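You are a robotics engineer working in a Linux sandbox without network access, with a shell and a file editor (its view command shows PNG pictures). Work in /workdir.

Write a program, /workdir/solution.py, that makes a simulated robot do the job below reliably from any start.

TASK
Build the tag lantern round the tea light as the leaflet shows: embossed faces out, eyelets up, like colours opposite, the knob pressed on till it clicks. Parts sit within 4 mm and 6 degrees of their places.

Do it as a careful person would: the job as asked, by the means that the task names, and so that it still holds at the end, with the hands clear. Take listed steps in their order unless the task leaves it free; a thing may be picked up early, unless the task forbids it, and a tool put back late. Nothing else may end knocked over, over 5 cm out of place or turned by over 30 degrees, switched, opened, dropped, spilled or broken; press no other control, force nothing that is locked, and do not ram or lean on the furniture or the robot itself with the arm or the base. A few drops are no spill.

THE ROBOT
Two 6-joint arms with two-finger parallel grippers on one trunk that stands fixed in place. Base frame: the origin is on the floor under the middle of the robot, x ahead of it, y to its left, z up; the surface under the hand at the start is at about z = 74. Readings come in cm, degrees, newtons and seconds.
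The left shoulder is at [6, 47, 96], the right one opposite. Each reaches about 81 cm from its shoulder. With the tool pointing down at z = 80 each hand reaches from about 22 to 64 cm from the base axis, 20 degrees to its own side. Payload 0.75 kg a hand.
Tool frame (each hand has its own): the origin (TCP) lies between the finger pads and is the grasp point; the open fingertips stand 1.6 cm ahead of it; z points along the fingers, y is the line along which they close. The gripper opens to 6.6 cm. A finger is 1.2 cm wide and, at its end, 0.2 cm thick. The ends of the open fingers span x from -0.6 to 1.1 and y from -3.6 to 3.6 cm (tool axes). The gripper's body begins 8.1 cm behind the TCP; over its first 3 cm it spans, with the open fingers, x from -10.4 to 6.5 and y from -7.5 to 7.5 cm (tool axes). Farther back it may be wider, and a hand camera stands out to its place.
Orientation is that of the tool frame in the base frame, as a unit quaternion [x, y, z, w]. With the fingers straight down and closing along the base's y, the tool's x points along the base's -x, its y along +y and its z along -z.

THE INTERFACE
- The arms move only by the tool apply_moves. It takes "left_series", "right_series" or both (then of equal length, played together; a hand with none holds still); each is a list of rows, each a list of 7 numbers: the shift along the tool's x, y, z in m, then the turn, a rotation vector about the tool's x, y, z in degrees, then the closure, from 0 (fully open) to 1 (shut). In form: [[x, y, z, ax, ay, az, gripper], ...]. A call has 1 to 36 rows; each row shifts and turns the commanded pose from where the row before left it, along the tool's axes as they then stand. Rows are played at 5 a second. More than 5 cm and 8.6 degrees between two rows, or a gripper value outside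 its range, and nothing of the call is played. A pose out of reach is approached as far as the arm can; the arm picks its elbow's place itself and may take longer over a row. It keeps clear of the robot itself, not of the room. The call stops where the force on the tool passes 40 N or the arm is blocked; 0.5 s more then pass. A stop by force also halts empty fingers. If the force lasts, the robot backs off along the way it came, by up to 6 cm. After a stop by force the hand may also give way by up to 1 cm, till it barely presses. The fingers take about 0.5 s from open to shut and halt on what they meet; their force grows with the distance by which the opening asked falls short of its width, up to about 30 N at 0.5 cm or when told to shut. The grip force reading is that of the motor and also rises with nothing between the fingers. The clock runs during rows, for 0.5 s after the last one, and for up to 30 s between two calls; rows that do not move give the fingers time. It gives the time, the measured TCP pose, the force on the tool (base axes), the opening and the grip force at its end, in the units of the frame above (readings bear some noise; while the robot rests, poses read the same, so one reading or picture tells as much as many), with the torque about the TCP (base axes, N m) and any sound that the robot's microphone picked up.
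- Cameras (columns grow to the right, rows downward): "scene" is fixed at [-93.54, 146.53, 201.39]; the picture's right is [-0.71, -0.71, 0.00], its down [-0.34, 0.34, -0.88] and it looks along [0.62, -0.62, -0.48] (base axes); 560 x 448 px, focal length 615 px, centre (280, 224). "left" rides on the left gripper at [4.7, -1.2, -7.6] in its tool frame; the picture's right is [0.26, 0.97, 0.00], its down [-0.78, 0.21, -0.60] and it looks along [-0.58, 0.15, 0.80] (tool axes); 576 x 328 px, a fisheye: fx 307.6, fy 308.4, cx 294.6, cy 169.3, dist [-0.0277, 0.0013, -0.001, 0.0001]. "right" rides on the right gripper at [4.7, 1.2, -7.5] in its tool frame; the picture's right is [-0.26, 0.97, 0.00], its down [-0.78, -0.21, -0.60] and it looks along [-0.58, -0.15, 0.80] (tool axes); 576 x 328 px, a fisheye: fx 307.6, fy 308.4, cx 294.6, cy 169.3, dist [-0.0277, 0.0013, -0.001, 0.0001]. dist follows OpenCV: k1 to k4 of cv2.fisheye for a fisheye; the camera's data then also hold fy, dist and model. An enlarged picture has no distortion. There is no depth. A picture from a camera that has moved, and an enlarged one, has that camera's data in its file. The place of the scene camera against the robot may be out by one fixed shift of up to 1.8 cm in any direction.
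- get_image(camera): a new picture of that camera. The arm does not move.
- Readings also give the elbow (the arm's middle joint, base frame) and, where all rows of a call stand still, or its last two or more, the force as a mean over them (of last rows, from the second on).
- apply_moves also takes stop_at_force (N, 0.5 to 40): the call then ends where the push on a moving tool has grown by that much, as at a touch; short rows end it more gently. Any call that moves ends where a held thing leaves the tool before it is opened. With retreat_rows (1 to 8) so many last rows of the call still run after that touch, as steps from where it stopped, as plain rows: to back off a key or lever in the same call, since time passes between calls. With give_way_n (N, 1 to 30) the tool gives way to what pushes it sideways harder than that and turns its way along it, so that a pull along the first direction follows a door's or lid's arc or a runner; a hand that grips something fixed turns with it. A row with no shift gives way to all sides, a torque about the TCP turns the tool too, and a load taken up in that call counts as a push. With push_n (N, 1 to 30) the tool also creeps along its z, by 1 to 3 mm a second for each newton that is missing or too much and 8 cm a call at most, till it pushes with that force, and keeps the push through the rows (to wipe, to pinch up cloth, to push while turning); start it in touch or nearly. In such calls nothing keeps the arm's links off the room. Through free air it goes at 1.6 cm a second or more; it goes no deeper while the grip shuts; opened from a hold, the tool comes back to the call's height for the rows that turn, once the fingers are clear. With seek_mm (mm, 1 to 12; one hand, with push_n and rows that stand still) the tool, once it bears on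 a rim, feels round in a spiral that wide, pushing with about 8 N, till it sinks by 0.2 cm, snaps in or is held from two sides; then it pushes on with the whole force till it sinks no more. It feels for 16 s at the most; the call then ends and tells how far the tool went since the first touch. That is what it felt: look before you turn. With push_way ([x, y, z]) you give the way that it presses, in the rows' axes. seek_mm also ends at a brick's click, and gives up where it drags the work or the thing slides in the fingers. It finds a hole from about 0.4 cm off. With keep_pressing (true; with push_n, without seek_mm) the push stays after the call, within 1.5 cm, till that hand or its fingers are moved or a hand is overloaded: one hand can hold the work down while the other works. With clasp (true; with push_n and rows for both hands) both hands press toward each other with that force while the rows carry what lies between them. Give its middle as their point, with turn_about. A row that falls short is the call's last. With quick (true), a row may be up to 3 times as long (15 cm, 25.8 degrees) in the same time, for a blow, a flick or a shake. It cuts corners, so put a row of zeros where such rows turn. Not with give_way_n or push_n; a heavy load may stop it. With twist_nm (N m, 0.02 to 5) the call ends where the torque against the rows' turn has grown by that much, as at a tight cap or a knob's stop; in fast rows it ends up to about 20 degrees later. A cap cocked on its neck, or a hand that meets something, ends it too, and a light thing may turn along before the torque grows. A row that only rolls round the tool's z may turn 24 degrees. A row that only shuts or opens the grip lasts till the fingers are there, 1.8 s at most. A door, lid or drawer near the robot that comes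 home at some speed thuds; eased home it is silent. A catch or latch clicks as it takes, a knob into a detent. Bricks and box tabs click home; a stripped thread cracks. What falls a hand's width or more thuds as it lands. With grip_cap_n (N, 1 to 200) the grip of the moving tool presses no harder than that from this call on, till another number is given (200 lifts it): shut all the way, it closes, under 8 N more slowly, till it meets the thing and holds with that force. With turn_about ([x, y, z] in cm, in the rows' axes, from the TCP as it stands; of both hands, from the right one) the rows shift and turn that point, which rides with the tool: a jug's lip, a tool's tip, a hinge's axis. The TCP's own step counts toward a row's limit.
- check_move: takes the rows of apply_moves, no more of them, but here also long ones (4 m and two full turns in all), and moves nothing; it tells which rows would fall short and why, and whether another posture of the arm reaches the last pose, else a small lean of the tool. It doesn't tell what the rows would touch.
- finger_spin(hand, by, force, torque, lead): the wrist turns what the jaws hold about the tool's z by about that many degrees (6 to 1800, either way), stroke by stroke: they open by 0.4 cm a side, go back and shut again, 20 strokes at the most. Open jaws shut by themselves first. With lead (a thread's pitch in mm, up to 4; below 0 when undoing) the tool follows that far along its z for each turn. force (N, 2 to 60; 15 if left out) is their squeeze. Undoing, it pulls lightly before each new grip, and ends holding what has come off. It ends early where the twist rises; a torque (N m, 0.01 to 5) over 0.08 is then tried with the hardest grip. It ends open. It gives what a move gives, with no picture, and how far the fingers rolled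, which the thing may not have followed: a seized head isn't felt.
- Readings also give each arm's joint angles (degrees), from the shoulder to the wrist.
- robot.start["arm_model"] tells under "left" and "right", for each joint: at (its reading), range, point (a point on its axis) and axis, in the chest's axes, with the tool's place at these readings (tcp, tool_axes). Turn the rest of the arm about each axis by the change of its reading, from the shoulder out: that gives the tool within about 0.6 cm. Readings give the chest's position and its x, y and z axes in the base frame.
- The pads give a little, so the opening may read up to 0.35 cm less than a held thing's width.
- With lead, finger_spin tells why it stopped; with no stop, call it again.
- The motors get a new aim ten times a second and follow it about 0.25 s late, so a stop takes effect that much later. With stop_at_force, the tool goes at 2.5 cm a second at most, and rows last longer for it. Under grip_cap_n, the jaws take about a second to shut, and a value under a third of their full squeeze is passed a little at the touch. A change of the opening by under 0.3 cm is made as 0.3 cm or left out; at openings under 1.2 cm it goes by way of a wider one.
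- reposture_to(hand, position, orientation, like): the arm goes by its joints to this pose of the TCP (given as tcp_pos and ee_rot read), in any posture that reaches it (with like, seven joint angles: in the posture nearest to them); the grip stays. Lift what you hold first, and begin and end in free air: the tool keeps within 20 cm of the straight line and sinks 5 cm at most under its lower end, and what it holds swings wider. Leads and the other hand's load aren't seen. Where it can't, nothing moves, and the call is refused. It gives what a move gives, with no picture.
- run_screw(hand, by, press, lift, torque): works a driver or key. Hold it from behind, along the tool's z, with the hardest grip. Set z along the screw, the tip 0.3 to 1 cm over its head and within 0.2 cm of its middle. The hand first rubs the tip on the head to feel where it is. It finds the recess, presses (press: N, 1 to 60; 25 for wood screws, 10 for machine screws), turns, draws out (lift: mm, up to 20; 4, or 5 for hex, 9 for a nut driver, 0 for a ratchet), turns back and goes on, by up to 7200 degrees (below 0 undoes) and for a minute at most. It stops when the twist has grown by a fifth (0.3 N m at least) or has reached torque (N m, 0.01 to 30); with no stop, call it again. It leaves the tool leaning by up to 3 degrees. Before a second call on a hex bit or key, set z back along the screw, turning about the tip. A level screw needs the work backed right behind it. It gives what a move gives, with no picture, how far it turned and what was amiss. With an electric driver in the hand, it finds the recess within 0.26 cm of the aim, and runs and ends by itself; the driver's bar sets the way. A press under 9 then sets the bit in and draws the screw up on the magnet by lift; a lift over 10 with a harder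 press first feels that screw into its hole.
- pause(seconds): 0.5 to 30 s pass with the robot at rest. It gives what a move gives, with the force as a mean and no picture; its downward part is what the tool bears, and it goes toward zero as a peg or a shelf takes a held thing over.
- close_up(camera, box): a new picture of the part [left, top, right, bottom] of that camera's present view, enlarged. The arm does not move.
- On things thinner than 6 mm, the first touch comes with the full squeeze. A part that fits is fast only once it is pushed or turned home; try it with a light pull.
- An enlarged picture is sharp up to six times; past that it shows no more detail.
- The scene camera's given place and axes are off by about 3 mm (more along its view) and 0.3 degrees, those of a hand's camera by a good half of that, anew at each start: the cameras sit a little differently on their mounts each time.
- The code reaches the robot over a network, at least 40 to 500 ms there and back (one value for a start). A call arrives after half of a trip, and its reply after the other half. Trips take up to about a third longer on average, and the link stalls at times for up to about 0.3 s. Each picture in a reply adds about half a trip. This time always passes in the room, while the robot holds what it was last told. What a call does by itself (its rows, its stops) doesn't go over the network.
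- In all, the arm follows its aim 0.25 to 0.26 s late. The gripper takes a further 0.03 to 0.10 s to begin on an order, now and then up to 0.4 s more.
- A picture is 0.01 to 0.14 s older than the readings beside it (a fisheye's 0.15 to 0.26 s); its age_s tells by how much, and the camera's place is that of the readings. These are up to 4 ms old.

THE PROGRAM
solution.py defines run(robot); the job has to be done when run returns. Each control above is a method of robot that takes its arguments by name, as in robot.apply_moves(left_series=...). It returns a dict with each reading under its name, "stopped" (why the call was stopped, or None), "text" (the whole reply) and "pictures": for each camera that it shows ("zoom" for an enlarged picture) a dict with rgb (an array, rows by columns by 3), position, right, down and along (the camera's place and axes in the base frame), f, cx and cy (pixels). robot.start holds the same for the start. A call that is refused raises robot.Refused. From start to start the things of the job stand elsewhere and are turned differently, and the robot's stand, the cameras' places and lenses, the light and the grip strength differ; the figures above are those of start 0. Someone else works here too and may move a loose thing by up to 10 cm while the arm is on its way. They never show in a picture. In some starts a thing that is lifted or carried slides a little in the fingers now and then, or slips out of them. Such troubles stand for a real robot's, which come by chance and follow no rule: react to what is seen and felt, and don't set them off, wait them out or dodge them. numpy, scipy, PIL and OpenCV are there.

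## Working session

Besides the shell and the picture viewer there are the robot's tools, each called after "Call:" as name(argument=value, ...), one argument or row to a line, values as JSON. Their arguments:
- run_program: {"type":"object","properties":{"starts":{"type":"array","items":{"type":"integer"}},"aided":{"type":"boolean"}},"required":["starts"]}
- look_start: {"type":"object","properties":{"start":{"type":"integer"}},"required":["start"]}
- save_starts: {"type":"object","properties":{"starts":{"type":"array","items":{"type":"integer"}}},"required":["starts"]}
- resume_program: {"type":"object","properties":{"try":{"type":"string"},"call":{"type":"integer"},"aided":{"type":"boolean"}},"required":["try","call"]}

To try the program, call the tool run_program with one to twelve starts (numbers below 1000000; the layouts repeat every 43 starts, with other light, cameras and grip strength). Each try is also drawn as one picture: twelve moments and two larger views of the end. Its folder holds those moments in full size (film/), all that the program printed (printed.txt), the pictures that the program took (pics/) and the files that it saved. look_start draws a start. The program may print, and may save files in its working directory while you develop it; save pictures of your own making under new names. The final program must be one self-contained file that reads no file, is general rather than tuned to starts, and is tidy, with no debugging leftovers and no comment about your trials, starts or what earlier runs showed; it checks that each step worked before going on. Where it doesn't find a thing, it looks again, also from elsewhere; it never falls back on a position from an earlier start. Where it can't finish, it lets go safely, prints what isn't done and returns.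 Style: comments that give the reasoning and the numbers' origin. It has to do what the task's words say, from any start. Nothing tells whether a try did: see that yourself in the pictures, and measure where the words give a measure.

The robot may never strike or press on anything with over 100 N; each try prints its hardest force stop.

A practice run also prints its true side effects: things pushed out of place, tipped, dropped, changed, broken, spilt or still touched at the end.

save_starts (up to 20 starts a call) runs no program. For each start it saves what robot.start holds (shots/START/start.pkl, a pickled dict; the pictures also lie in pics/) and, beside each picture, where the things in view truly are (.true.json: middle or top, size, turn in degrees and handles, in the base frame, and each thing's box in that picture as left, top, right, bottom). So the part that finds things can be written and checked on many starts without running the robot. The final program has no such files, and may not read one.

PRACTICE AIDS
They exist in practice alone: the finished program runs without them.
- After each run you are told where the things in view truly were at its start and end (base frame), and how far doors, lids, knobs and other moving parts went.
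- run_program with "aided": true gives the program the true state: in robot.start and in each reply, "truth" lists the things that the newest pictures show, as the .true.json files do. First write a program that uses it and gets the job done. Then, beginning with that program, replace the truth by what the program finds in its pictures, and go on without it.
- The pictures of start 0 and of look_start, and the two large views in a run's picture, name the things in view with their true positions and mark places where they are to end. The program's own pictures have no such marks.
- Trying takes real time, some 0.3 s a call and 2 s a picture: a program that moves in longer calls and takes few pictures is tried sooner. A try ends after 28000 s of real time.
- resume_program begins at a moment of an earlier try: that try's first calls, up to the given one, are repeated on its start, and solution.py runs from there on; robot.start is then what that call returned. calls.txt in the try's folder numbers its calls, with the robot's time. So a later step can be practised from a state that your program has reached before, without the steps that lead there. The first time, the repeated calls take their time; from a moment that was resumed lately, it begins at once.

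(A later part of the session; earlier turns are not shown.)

```bash
cd /workdir; ls; wc -l src/*.py dev/*.py; cat src/p10_geometry.py src/p15_colours.py src/p20_shapes.py
```

```text
dev
j.png
log.txt
mont.py
pics
runs
shots
solution.py
src
src_026
start0
   116 src/p10_geometry.py
    75 src/p15_colours.py
   231 src/p20_shapes.py
   259 src/p30_vision.py
   303 src/p40_arm.py
   179 src/p50_cell.py
   238 src/p55_survey.py
   303 src/p60_job.py
   344 src/p70_build.py
    25 dev/a1.py
    16 dev/a2.py
    12 dev/a3.py
    15 dev/a4.py
     8 dev/a5.py
    15 dev/a6.py
     5 dev/a7.py
     6 dev/b1.py
    16 dev/b2.py
    28 dev/b3.py
    23 dev/b4.py
    19 dev/b5.py
    15 dev/b6.py
   147 dev/dev.py
    78 dev/dims.py
    15 dev/e1.py
    16 dev/e2.py
     3 dev/ed.py
   110 dev/exp.py
    34 dev/feas.py
    45 dev/fit0.py
     6 dev/full.py
    70 dev/lib0.py
    52 dev/lib1.py
    30 dev/load.py
     7 dev/meas.py
    13 dev/t1.py
    14 dev/t2.py
    14 dev/t3.py
    14 dev/t4.py
    12 dev/truths.py
  2931 total
import collections
import functools
import itertools

import cv2
import numpy as np
from scipy.optimize import least_squares
from scipy.spatial import ConvexHull
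from scipy.spatial.transform import Rotation

# ======================================================================================
# Geometry. Lengths are in cm and angles in degrees; a pose is a 4 x 4 matrix.
# ======================================================================================

UP = np.array([0.0, 0.0, 1.0])
DOWN = np.diag([-1.0, 1.0, -1.0])  # the tool's axes with the fingers straight down
RAD = np.pi / 180


def turn(vector):
    """The rotation matrix of a rotation vector."""
    return cv2.Rodrigues(np.asarray(vector, float) * RAD)[0]


def turn_of(R):
    return Rotation.from_matrix(R[:3, :3]).as_rotvec() / RAD


def pose(at=(0, 0, 0), R=None):
    T = np.eye(4)
    T[:3, 3] = at
    if R is not None:
        T[:3, :3] = R
    return T


def upright(at, yaw=0.0):
    return pose(at, turn([0, 0, yaw]))


def inverse(T):
    return pose(-T[:3, :3].T @ T[:3, 3], T[:3, :3].T)


def apply(T, points):
    return np.asarray(points, float) @ T[:3, :3].T + T[:3, 3]


def shifted(T, by):
    """T moved along the base's axes."""
    return pose(T[:3, 3] + by, T[:3, :3])


def twist(six):
    return pose(six[:3], turn(six[3:]))


def difference(A, B):
    """Shift and turn that lead from pose B to pose A, in the base's axes."""
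    return np.r_[A[:3, 3] - B[:3, 3], turn_of(A[:3, :3] @ B[:3, :3].T)]


def between(A, B, part):
    """The pose that lies that part of the way from A to B."""
    way = part * difference(B, A)
    return pose(A[:3, 3] + way[:3], turn(way[3:]) @ A[:3, :3])


def unit(v):
    return v / np.maximum(np.linalg.norm(v, axis=-1, keepdims=True), 1e-12)


def yaw_of(T):
    return np.arctan2(T[1, 0], T[0, 0]) / RAD


def tilt_of(T):
    return np.arccos(np.clip(T[2, 2], -1, 1)) / RAD


def bearing(v):
    return np.arctan2(v[1], v[0]) / RAD


def heading(angle):
    return np.array([np.cos(angle * RAD), np.sin(angle * RAD), 0.0])


def wrap(angle, period=360.0):
    return (angle + period / 2) % period - period / 2


def tool(at, toward=0.0, lean=0.0, roll=0.0):
    """A tool pose: the fingers point down, leaning `toward` a compass direction."""
    return pose(at, turn([0, 0, toward]) @ turn([0, -lean, 0]) @ DOWN @ turn([0, 0, roll]))


def box_corners(x, y, z):
    return np.array(list(itertools.product(x, y, z)), float)


def square_stack(*levels):
    """Corners of squares about the z axis, given as (half width, z)."""
    return np.vstack([box_corners((-h, h), (-h, h), (z,)) for h, z in levels])


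def round_stack(*levels, sides=32):
    """Points on circles about the z axis, given as (radius, z)."""
    a = np.arange(sides) * 2 * np.pi / sides
    return np.vstack([np.c_[r * np.cos(a), r * np.sin(a), np.full(sides, z)] for r, z in levels])


def hull_planes(points):
    """The planes (normal, offset) of a convex hull; inside is where all are negative."""
    planes = ConvexHull(points).equations
    return planes[np.unique(np.round(planes, 4) + 0.0, axis=0, return_index=True)[1]]


# ======================================================================================
# Colours. Each test takes pixels (R, G, B) and tells from 0 to 1 how well they fit.
# ======================================================================================

def ramp(value, none, full):
    return np.clip((value - none) / (full - none), 0, 1)


def white_balance(rgb, gain):
    """The gains that bring the lit table top to the colour for which these tests are made;
    in a picture with little of it, the gains so far."""
    pixels = rgb.reshape(-1, 3)[::7] + 1.0
    wood = pixels[(np.abs(pixels[:, 1:] / pixels[:, :1] - [0.78, 0.5]) < [0.13, 0.17]).all(1) & (pixels[:, 0] > 60)]
    if len(wood) < 0.15 * len(pixels):
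        return gain
    low, high = np.percentile(wood[:, 0], [50, 90])
    return np.array([187, 146, 96]) / np.median(wood[(wood[:, 0] >= low) & (wood[:, 0] <= high)], axis=0)


def is_black(rgb):
    return ramp(rgb.max(-1), 95, 60)


def is_walnut(rgb):
    return ramp(rgb[..., 0], 170, 140) * ramp(rgb[..., 0] - rgb[..., 2], -4, 4)


def is_pink(rgb):
    red = rgb[..., 0] + 8
    return ramp(rgb[..., 1] / red, 0.66, 0.54) * ramp((rgb[..., 2] - rgb[..., 1]) / red, -0.10, -0.02)


def is_teal(rgb):
    return ramp((rgb[..., 1] - rgb[..., 0]) / (rgb[..., 1] + 12), 0.04, 0.2)


def is_copper(rgb):
    red = rgb[..., 0] + 4
    return np.maximum(ramp(rgb[..., 1] / red, 0.64, 0.54) * ramp((rgb[..., 1] - rgb[..., 2]) / red, 0.02, 0.08),
                      0.7 * ramp(red, 215, 245))


def is_white(rgb):
    """In the shade, white takes on the table's brown."""
    return (0.35 + 0.65 * ramp(rgb[..., 2] / (rgb[..., 0] + 4), 0.55, 0.68)) * ramp(rgb[..., 1], 50, 80)


def is_card(rgb):
    red = rgb[..., 0] + 4
    return (ramp(rgb[..., 1] / red, 0.55, 0.65) * ramp(rgb[..., 1] / red, 0.98, 0.9)
            * ramp(rgb[..., 2] / red, 0.82, 0.72) * ramp(red, 45, 75))


# The tests above only tell an edge's inside from its outside. These must pick a part out of the whole table.

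def is_dark_wood(rgb):
    red = rgb[..., 0] + 2
    return ramp(red, 160, 135) * ramp(red, 30, 45) * ramp(np.abs(rgb[..., 1] / red - 0.77), 0.19, 0.12)


def is_red_copper(rgb):
    red = rgb[..., 0] + 2
    return ramp(rgb[..., 1] / red, 0.64, 0.56) * ramp((rgb[..., 1] - rgb[..., 2]) / red, 0.06, 0.12)


def is_cream(rgb):
    red = rgb[..., 0] + 2
    blue = rgb[..., 2] / red
    return np.maximum(ramp(blue, 0.68, 0.76) * ramp(blue, 0.96, 0.9) * ramp(red, 120, 160), ramp(rgb[..., 2], 210, 235))


def is_jet(rgb):
    return ramp(rgb.max(-1), 80, 52)


# ======================================================================================
# Shapes: what the parts and the hand look like, as edges to be found in pictures and
# convex solids that hide what lies behind them.
# ======================================================================================

class Shape:
    """Edge samples (point, direction, the normals of both faces) and convex solids."""

    def __init__(self, *colours):
        self.colours = colours  # tests for what lies inside an edge; most parts have just one
        self.samples = np.zeros((0, 16))
        self.solids = []
        self.corners = np.zeros((0, 3))
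        self.dots = np.zeros((0, 3))  # along the solids' edges, for measuring gaps

    def edge(self, a, b, n1, n2, smooth=False, inner=False, colour=0, sided=False, step=0.2, margin=0.08):
        """A smooth edge shows only as an outline; behind an inner one lies the part itself;
        a sided one is the rim of its first face, and shows only with that."""
        a, b = np.array(a, float), np.array(b, float)
        length = np.linalg.norm(b - a)
        margin = min(margin, length / 3)
        count = max(1, int(round((length - 2 * margin) / step)))
        at = margin + (np.arange(count) + 0.5) * (length - 2 * margin) / count
        rest = np.r_[(b - a) / length, unit(np.array(n1, float)), unit(np.array(n2, float)), smooth, inner, colour, sided]
        rows = np.c_[a + at[:, None] * rest[:3], np.tile(rest, (count, 1))]
        self.samples = np.vstack([self.samples, rows])

    def loop(self, corners, face, hole=False, **options):
        """The rim of a flat face, or of a hole in it; corners run anticlockwise about `face`."""
        for a, b in zip(corners, np.roll(corners, -1, axis=0)):
            self.edge(a, b, face, np.cross(b - a, face) * (-1 if hole else 1), **options)

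    def solid(self, points, edges=True, **options):
        hull, dots = ConvexHull(points), [self.dots]
        for i, neighbours in enumerate(hull.neighbors):
            for j in neighbours[neighbours > i]:
                n1, n2 = hull.equations[i, :3], hull.equations[j, :3]
                if n1 @ n2 < 0.9999:
                    a, b = points[np.intersect1d(hull.simplices[i], hull.simplices[j])]
                    dots.append(np.linspace(a, b, min(int(np.linalg.norm(b - a) / 0.7), 24) + 2))
                    if edges:
                        self.edge(a, b, n1, n2, **{"smooth": n1 @ n2 > 0.75, **options})
        dots = np.vstack(dots)
        self.dots = dots[np.unique(np.round(dots / 0.25), axis=0, return_index=True)[1]]
        self.solids.append(hull_planes(points))
        self.corners = np.vstack([self.corners, points])
        self.low, self.high = self.corners.min(0), self.corners.max(0)
        return self

    def distance(self, points, far=6.0):
        """How near the nearest of the points comes (never overstated; below 0 inside)."""
        points = points[((points > self.low - far) & (points < self.high + far)).all(1)]
        if not len(points):
            return far
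        return min(far, *((points @ planes[:, :3].T + planes[:, 3]).max(1).min() for planes in self.solids))

    def hides(self, eye, points):
        """Which of the points the solids hide from the eye (both in the shape's frame)."""
        hidden = np.zeros(len(points), bool)
        if not len(points) or (np.maximum(eye, points.max(0)) < self.low).any() or (
                np.minimum(eye, points.min(0)) > self.high).any():
            return hidden
        way = eye - points
        far = np.linalg.norm(way, axis=1)
        way = way / far[:, None]
        for planes in self.solids:
            height = points @ planes[:, :3].T + planes[:, 3] + 0.015  # an edge must not hide itself
            rate = way @ planes[:, :3].T
            cross = -height / np.where(np.abs(rate) < 1e-9, 1e-9, rate)
            enter = np.where(rate < 0, cross, 0).max(1).clip(0)
            leave = np.where(rate >= 0, cross, np.inf).min(1)
            hidden |= enter < np.minimum(leave, far)
        return hidden


def gap_between(shape, T, other, U):
    """The gap between two shapes: where convex solids meet, an edge of one enters the other."""
    across = inverse(U) @ T
    corners = apply(across, shape.corners)
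    apart = np.maximum(corners.min(0) - other.high, other.low - corners.max(0)).max()
    if apart > 3:
        return apart
    near = other.distance(apply(across, shape.dots))
    return min(near, shape.distance(apply(inverse(across), other.dots)))


def square(half, z, centre=(0, 0)):
    return np.array([[centre[0] + half * x, centre[1] + half * y, z]
                     for x, y in ((1, -1), (1, 1), (-1, 1), (-1, -1))])


def circle(radius, z, centre=(0, 0), sides=24):
    return round_stack((radius, z), sides=sides) + [centre[0], centre[1], 0]


TABLE_Z = 74.0
BOARD_Z = TABLE_Z + 0.8
FOOT_HEIGHT = 2.2
PITCH = 3.15  # sockets, posts and the frame's holes lie this far from both centre lines
CORNERS = [np.array([x * PITCH, y * PITCH, 0.0]) for x, y in ((1, 1), (-1, 1), (-1, -1), (1, -1))]
SOCKET_DEPTH = 1.6
RECESS_DEPTH = 0.5
POST_LENGTH = 12.6
PIN_LENGTH = 0.8
TAG_WIDTH, TAG_HEIGHT = 5.4, 10.8
FRAME_HEIGHT = 1.0
SPIGOT_DEPTH = 1.0
CUPOLA_TOP = 3.6


def make_foot():
    """Origin: the middle of the top face."""
    shape = Shape(is_walnut)
    shape.solid(square_stack((5, -FOOT_HEIGHT), (5, 0)), edges=False)
    shape.loop(square(5, 0), UP, margin=0.5, step=0.3)
    shape.loop(square(5, -FOOT_HEIGHT)[::-1], -UP, margin=0.5, step=0.6)
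    for corner in CORNERS:
        shape.loop(square(0.825, 0, corner), UP, hole=True, inner=True, margin=0.12)
    shape.loop(circle(2.0, 0, sides=40), UP, hole=True, inner=True, step=0.4)
    return shape


def make_post():
    """Origin: the middle of the lower end. A groove 0.32 wide runs down each face."""
    shape = Shape(is_black)
    top = POST_LENGTH
    shape.solid(square_stack((0.8, 0), (0.8, top)), edges=False)
    shape.solid(round_stack((0.35, top), (0.35, top + 0.5), (0.15, top + PIN_LENGTH), sides=8), edges=False)
    for k in range(4):
        x, y, _ = turn([0, 0, 90 * k]).T
        shape.edge(0.8 * (x + y), 0.8 * (x + y) + (top - 0.15) * UP, x, y, step=0.3)
        for side in (y, -y):
            lip, mouth = 0.8 * x + 0.16 * side, 0.8 * x + 0.24 * side + top * UP
            shape.edge(lip, lip + (top - 0.3) * UP, x, -side, inner=True, step=0.7)
            shape.edge(lip, 0.8 * (x + side), x, -UP, step=0.08, margin=0.05)
            shape.edge(mouth, 0.8 * (x + side) + top * UP, x, UP, step=0.1, margin=0.04)
            shape.edge(mouth, mouth - 0.35 * x, -side, UP, inner=True, step=0.1, margin=0.04)
    return shape


def make_tag(colour):
    """Origin: the middle of the lower edge; the embossed, coloured face looks along +x."""
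    shape = Shape(colour, is_card)
    y, z = TAG_WIDTH / 2, TAG_HEIGHT
    face = np.array([[0.1, y, 0], [0.1, y, z - 0.73], [0.1, y - 0.73, z],
                     [0.1, 0.73 - y, z], [0.1, -y, z - 0.73], [0.1, -y, 0]])
    shape.solid(np.vstack([face, face * [-1, 1, 1]]), edges=False)
    x = np.array([1.0, 0, 0])
    for a, b in zip(face, np.roll(face, -1, axis=0)):
        # The coloured face counts wherever it shows; the bare back and rim only where they make the outline.
        rim = unit(np.cross(b - a, x))
        shape.edge(a, b, x, rim, sided=True, step=0.25)
        shape.edge(a, b, rim, x, smooth=True, colour=1, sided=True, step=0.25)
        shape.edge(a - 0.2 * x, b - 0.2 * x, rim, -x, smooth=True, colour=1, step=0.25)
    return shape


def make_tea_light():
    """Origin: the middle of the underside."""
    shape = Shape(is_white).solid(round_stack((1.9, 0), (1.9, 1.65), sides=40))
    return shape.solid(round_stack((0.3, 1.65), (0.42, 2.3), (0.05, 3.6), sides=8), edges=False)


def make_frame():
    """Origin: the middle of the underside."""
    shape = Shape(is_walnut)
    for k in range(4):
        shape.solid(box_corners((2.2, 4.5), (-4.5, 4.5), (0, FRAME_HEIGHT)) @ turn([0, 0, 90 * k]), edges=False)
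    for z, way in ((FRAME_HEIGHT, 1), (0, -1)):
        shape.loop(square(4.5, z)[::way], way * UP, step=0.3)
        shape.loop(square(2.2, z)[::way], way * UP, hole=True, inner=True, step=0.3)
    for corner in CORNERS:
        shape.loop(circle(0.4, FRAME_HEIGHT, corner, sides=12), UP, hole=True, inner=True)
    return shape


def make_roof():
    """Origin: the middle of the eaves' underside; below it the spigot, above the cupola and its pin."""
    shape = Shape(is_copper)
    shape.solid(square_stack((4.3, 0), (4.3, 0.2), (1.47, 1.97)), step=0.3)
    shape.solid(square_stack((1.49, 1.96), (1.49, CUPOLA_TOP - 0.2), (1.3, CUPOLA_TOP)), inner=True, step=0.15)
    shape.solid(round_stack((0.3, 0), (0.3, 0.6), (0.17, PIN_LENGTH), sides=12) + CUPOLA_TOP * UP, inner=True)
    return shape.solid(square_stack((2.1, -SPIGOT_DEPTH), (2.1, 0)), edges=False)


def make_knob():
    """Origin: the middle; the hole is in the flange, at the lower end."""
    shape = Shape(is_black).solid(round_stack((0.8, -1.1), (0.8, -0.9), (0.66, -0.7), sides=20), step=0.15)
    shape.loop(circle(0.3, -1.1, sides=12)[::-1], -UP, hole=True, inner=True)
    ball = (0.66, -0.7), (1.0, -0.2), (1.0, 0.6), (0.65, 1.0), (0.02, 1.1)
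    return shape.solid(round_stack(*ball, sides=20), smooth=True, step=0.15)


@functools.lru_cache(None)
def make_hand(opening, margin=0.0):
    """The hand in its tool frame: two wedge fingers, the rail, the motor and two cameras."""
    shape = Shape()
    m = margin
    for side in (1, -1):
        finger = np.vstack([box_corners((-wide - m, wide + m), (inner - m, outer + m), (z,))
                            for wide, inner, outer, z in ((0.6, 0, 0.2, 1.6 + m), (2.8, 0.35, 2.2, -4.0),
                                                          (2.8, 0.45, 2.7, -5.5), (2.1, 0.45, 2.7, -8.1))])
        shape.solid((finger + [0, opening / 2, 0]) * [1, side, 1], edges=False)
    for x, y, z in (((-2.2, 2.2), (-7.5, 7.5), (-10.8, -8.1)), ((-3.6, 3.6), (-4.5, 4.5), (-11.0, -10.2)),
                    ((-4.2, 2.2), (-3.0, 3.0), (-20.0, -10.2)), ((-13.5, -4.0), (-2.4, 2.4), (-15.0, -9.4)),
                    ((2.2, 6.5), (-2.4, 2.4), (-10.6, -8.1))):
        shape.solid(box_corners(*[(low - m, high + m) for low, high in (x, y, z)]), edges=False)
    return shape


def make_blocks(*boxes):
    """An obstacle made of boxes, each given by its ranges in x, y and z."""
    shape = Shape()
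    for box in boxes:
        shape.solid(box_corners(*box), edges=False)
    return shape


# The boards' origins are the middles of their top faces, x pointing away from the robot.
SLAB = (-13, 13), (-13, 13), (TABLE_Z - BOARD_Z, 0)
POST_PLACES = [(8.5, y) for y in (-9, -3, 3, 9)]
TAG_PLACES = [(x, y) for x in (4, 10) for y in (-5.5, 5.5)]
POST_BOARD = make_blocks(SLAB, ((6.7, 10.3), (-10.9, 10.9), (0, 1.4)),
                         *[((-8.5, -0.5), (y - 0.5, y + 0.5), (0, 0.8)) for y in (2.3, 9.9)])
TAG_BOARD = make_blocks(SLAB, ((-9.5, -3.4), (1.4, 7.5), (0, 1.0)),
                        *[((x - 1, x + 1), (y - 3.2, y + 3.2), (0, 2.2)) for x, y in TAG_PLACES])
FOREARM = make_blocks(((-3.2, 3.2), (-3.2, 3.2), (-3, 33)))
FOOT, POST, TEA_LIGHT, FRAME, ROOF = make_foot(), make_post(), make_tea_light(), make_frame(), make_roof()
PINK_TAG, TEAL_TAG, KNOB = make_tag(is_pink), make_tag(is_teal), make_knob()
```

```bash
cd /workdir; cat src/p30_vision.py
```

```text
# ======================================================================================
# Vision: poses are found by laying the shapes' edges on the edges in the pictures.
# ======================================================================================

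class Body:
    """A frame with an uncertain pose against its parent (the base if there is none).

    `doubt` is the spread of that pose along and about its own axes."""

    def __init__(self, T, shape=None, parent=None, doubt=(0,) * 6, name=""):
        self.T, self.shape, self.parent, self.name = T, shape, parent, name
        self.doubt = np.array(doubt, float)

    @property
    def world(self):
        return self.T if self.parent is None else self.parent.world @ self.T

    @property
    def at(self):
        return self.world[:3, 3]

    def attach(self, parent):
        """Changes the parent and leaves the body where it is."""
        self.T, self.parent = self.world if parent is None else inverse(parent.world) @ self.world, parent

    def rides_on(self, other):
        return self is other or (self.parent is not None and self.parent.rides_on(other))


def put(bodies, poses):
    for body, T in zip(bodies, poses):
        body.T = T


class View:
    """A picture, the camera that took it, and the bodies that may stand in its way."""

    def __init__(self, picture, camera, blockers=(), gain=1.0):
        self.lens = {key: value for key, value in picture.items() if key != "rgb"}
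        self.rgb = picture["rgb"].astype(np.float32) * np.float32(gain)
        self.soft = cv2.GaussianBlur(self.rgb, (0, 0), 0.9)
        self.camera, self.blockers = camera, list(blockers)
        self.size = np.array(self.rgb.shape[1::-1])

    def project(self, points):
        return project(self.lens, apply(inverse(self.camera.world), points))

    def rays(self, pixels):
        """Unit directions, in the base's axes, of what shows at these pixels."""
        lens = self.lens
        flat = (np.asarray(pixels, float) - [lens["cx"], lens["cy"]]) / [lens["f"], lens.get("fy", lens["f"])]
        depth = np.ones(flat.shape[:-1])
        if "dist" in lens:
            bent = np.maximum(np.linalg.norm(flat, axis=-1), 1e-9)
            angle = bent
            for _ in range(4):
                angle = bent / fisheye_factor(lens, angle)
            depth = bent / np.tan(angle)
        return unit(np.concatenate([flat, depth[..., None]], -1)) @ self.camera.world[:3, :3].T

    def on_plane(self, pixels, z):
        rays, eye = self.rays(pixels), self.camera.at
        return eye + rays * ((z - eye[2]) / np.minimum(rays[..., 2:], -1e-6))

    def sees(self, points, bodies=(), border=3):
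        eye = self.camera.world
        pixels = self.project(points)
        seen = ((pixels > border) & (pixels < self.size - border)).all(1) & ((points - eye[:3, 3]) @ eye[:3, 2] > 1)
        blockers = [(body.shape, body.world) for body in dict.fromkeys([*bodies, *self.blockers])]
        seen[seen] = in_sight(eye[:3, 3], points[seen], blockers)
        return seen

    def colours(self, pixels):
        grid = (np.asarray(pixels) - 0.5).astype(np.float32)
        flat = grid.reshape(len(grid), -1, 2)
        taken = cv2.remap(self.soft, flat[..., 0], flat[..., 1], cv2.INTER_LINEAR, borderMode=cv2.BORDER_REPLICATE)
        return taken.reshape(grid.shape[:-1] + (3,))


def in_sight(eye, points, blockers):
    """Which of the points the eye sees past the blockers, given as (shape, pose)."""
    seen = np.ones(len(points), bool)
    for shape, T in blockers:
        back = inverse(T)
        seen[seen] = ~shape.hides(apply(back, eye), apply(back, points[seen]))
    return seen


def fisheye_factor(lens, angle):
    return 1 + sum(k * angle ** (2 * i + 2) for i, k in enumerate(lens["dist"]))


def project(lens, points):
    """Pixels of points that are given in the camera's axes."""
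    if "dist" in lens:
        radius = np.maximum(np.linalg.norm(points[..., :2], axis=-1), 1e-9)
        angle = np.arctan2(radius, points[..., 2])
        scale = angle * fisheye_factor(lens, np.minimum(angle, 1.6)) / radius
    else:
        scale = 1 / np.maximum(points[..., 2], 1e-3)
    return points[..., :2] * scale[..., None] * [lens["f"], lens.get("fy", lens["f"])] + [lens["cx"], lens["cy"]]


class Edges:
    """The edge samples of one body that one view shows, and how they move with the free poses."""

    def __init__(self, view, body, others, free, most=260):
        T, eye = body.world, view.camera.at
        rows = body.shape.samples
        sight = unit(apply(inverse(T), eye) - rows[:, :3])
        facing = np.c_[(sight * rows[:, 6:9]).sum(1), (sight * rows[:, 9:12]).sum(1)]
        smooth, inner, _, sided = rows[:, 12:].T > 0
        outline = facing.min(1) < 0
        keep = np.where(sided, facing[:, 0], facing.max(1)) > 0
        keep &= (outline | ~smooth) & (np.abs((sight * rows[:, 3:6]).sum(1)) < 0.995)
        keep[keep] = view.sees(apply(T, rows[keep, :3]), others)
        index = np.flatnonzero(keep)
        if len(index) > most:
            index = index[np.linspace(0, len(index) - 1, most).astype(int)]
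        rows = rows[index]
        self.view, self.body, self.count = view, body, len(index)
        self.outer = ((outline | sided) & ~inner)[index]
        self.colour = rows[:, 14].astype(int)
        self.mirrors = (sided & (facing[:, 0] < 0.35))[index]  # a glossy face, seen at a grazing angle
        self.points = points = apply(T, rows[:, :3])
        self.pixels = view.project(points)
        slope = np.stack([view.project(points + 0.01 * axis) - self.pixels for axis in np.eye(3)], -1) / 0.01
        self.tangent = unit(np.einsum("nij,nj->ni", slope, rows[:, 3:6] @ T[:3, :3].T))
        normal = self.tangent[:, ::-1] * [1, -1]
        pull = np.einsum("ni,nij->nj", normal, slope)
        away = (rows[:, 6:9] * ~sided[index, None] + rows[:, 9:12]) @ T[:3, :3].T
        outward = np.where((pull * away).sum(1) < 0, -1, 1)[:, None]
        self.normal, pull = normal * outward, pull * outward
        self.swell = np.linalg.norm(pull, axis=1) * self.outer  # pixels for each cm that the outline grows
        columns = []
        for node in free:
            W = node.world
            sign = int(body.rides_on(node)) - int(view.camera.rides_on(node))
            columns += [sign * pull @ W[:3, :3], sign * RAD * np.cross(points - W[:3, 3], pull) @ W[:3, :3]]
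        self.jacobian = np.hstack(columns) if columns else np.zeros((self.count, 0))

    def scan(self, reach):
        """Edge strength (0 to 1) and colour gradient at each pixel step across the samples."""
        steps = np.arange(-reach - 3, reach + 4)
        across = self.pixels[:, None] + steps[None, :, None] * self.normal[:, None]
        # Averaging along the edge calms the camera's grain and the parts' textures.
        rgb = sum(self.view.colours(across + k * self.tangent[:, None]) for k in (-4, -2, 0, 2, 4)) / 5
        gradient = np.linalg.norm(rgb[:, 4:-2] - rgb[:, 2:-4], axis=-1)
        # A step counts in proportion to the brightness there, so dark parts get their due.
        contrast = gradient / (rgb[:, 3:-3].mean(-1) + 25)
        strength = contrast ** 2 / (contrast ** 2 + 0.11 ** 2)
        own = np.choose(self.colour[:, None], [test(rgb) for test in self.body.shape.colours])
        own = np.maximum(own, 0.8 * self.mirrors[:, None])
        inside, outside = own[:, :-6], own[:, 6:]
        fits = np.where(self.outer[:, None], inside * (1 - 0.35 * outside), 0.3 + 0.7 * np.maximum(inside, outside))
        return strength * fits, gradient


class Fit:
    """Moves the free bodies, within their doubt, until the targets' edges lie on the pictures'."""

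    def __init__(self, views, targets, free):
        self.views, self.targets, self.free = views, targets, free
        self.start = [node.T for node in free]
        self.spread = np.maximum(np.concatenate([node.doubt for node in free]), 1e-4)
        self.random = np.random.default_rng(0)

    def edges(self):
        found = [Edges(view, body, self.targets, self.free) for view in self.views for body in self.targets]
        return [edges for edges in found if edges.count]

    def offset(self):
        """How far the free bodies have gone from their starts, in units of their doubt."""
        gone = [inverse(start) @ node.T for start, node in zip(self.start, self.free)]
        return np.concatenate([np.r_[T[:3, 3], turn_of(T)] for T in gone]) / self.spread

    def move(self, step):
        for node, six in zip(self.free, (step * self.spread).reshape(-1, 6)):
            node.T = node.T @ twist(six)

    def search(self, scale=1.0):
        """A random search that narrows round by round; edges are blurred to match its width."""
        groups = self.edges()
        if not groups:
            return self
        J = np.vstack([edges.jacobian for edges in groups]) * self.spread
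        reach = int(np.clip(2.8 * scale * np.percentile(np.linalg.norm(J, axis=1), 85), 6, 110))
        strength = np.vstack([edges.scan(reach)[0] for edges in groups]).astype(np.float32)
        rows, gone = np.arange(len(J))[None] * strength.shape[1], self.offset()
        # The few samples that alone tell of some direction count more than the many that say the same.
        weight = np.sqrt((J @ np.linalg.inv(J.T @ J + 4 * np.eye(len(gone))) * J).sum(1) + 1e-9)
        weight = (weight / weight.sum()).astype(np.float32)
        tries = self.random.normal(size=(1500, len(gone))) * scale * 1.2
        tries[0] = 0
        blur = reach / 9
        while True:
            table = cv2.dilate(strength, np.ones((1, 2 * int(blur / 2) + 1), np.uint8))
            table = cv2.GaussianBlur(table, (2 * int(2 * blur) + 1, 1), blur * 0.7)
            table -= 0.6 * cv2.blur(table, (2 * int(4 * blur) + 1, 1))  # busy texture is no edge
            table[:, [0, -1]] = 0
            moved = tries.astype(np.float32) @ J.T.astype(np.float32)
            taken = table.ravel()[rows + np.clip(moved + (reach + 0.5), 0, 2 * reach).astype(np.int32)]
            worth = taken @ weight - 0.0015 * ((tries + gone) ** 2).sum(1)
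            best = tries[np.argsort(-worth)[:40]]
            if blur < 1.3:
                break
            # New tries scatter round the best ones by about the blur, in every direction that shows.
            scatter = np.linalg.inv(J.T @ J / len(J) / (0.6 * blur) ** 2 + np.eye(len(gone)) / (0.5 * scale) ** 2)
            noise = self.random.normal(size=(760, len(gone))) @ np.linalg.cholesky(scatter).T
            tries = np.vstack([best, best[(self.random.random(760) ** 2 * 40).astype(int)] + noise])
            blur *= 0.68
        self.move(best[0])
        return self

    def polish(self, reaches=(6, 4, 3)):
        """Robust least squares on the nearest strong edge of each sample."""
        self.sigma = self.spread.copy()
        for reach in reaches:
            groups = self.edges()
            if not groups:
                break
            J = np.vstack([edges.jacobian for edges in groups]) * self.spread
            # Blur makes a part look some 0.2 mm larger or smaller; on a small one that would pass for distance.
            J = np.c_[J, np.vstack([0.02 * np.outer(edges.swell, [edges.body is body for body in self.targets])
                                    for edges in groups])]
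            miss, weight = (np.concatenate(part) for part in zip(*(nearest_edge(edges, reach) for edges in groups)))
            step, gone = np.zeros(J.shape[1]), np.r_[self.offset(), np.zeros(len(self.targets))]
            for _ in range(5):
                # Neighbouring samples err alike, so each counts as if it were good to 2 pixels only.
                w = weight / (1 + ((miss - J @ step) / (0.25 * reach)) ** 2) / 2.0 ** 2
                information = J.T @ (J * w[:, None]) + np.eye(len(step))
                step = np.linalg.solve(information, J.T @ (w * miss) - gone)
            self.move(step[:len(self.spread)])
            self.sigma = np.sqrt(np.diag(np.linalg.inv(information)))[:len(self.spread)] * self.spread
        return self

    def run(self):
        return self.search(1.0).search(0.3).polish()

    def support(self, body=None):
        """The share of the samples in sight that lie on an edge, and how many are in sight."""
        groups = [edges for edges in self.edges() if body in (None, edges.body)]
        if not groups:
            return 0.0, 0
        miss, weight = (np.concatenate(part) for part in zip(*(nearest_edge(edges, 3) for edges in groups)))
        return float(np.mean(ramp(weight, 0.1, 0.4) * (np.abs(miss) < 1.6))), len(miss)


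def nearest_edge(edges, reach):
    """For each sample: how many pixels outward the best edge lies, and how strong it is."""
    strength, gradient = edges.scan(reach + 1)
    before, here, after = gradient[:, :-2], gradient[:, 1:-1], gradient[:, 2:]
    steps = np.arange(-reach, reach + 1)
    worth = strength[:, 1:-1] * ((here >= before) & (here > after)) * np.exp(-0.5 * (steps / reach) ** 2)
    row, best = np.arange(len(worth)), worth.argmax(1)
    a, b, c = before[row, best], here[row, best], after[row, best]
    return steps[best] + np.clip(0.5 * (a - c) / np.minimum(a - 2 * b + c, -1e-6), -0.5, 0.5), worth[row, best]
```

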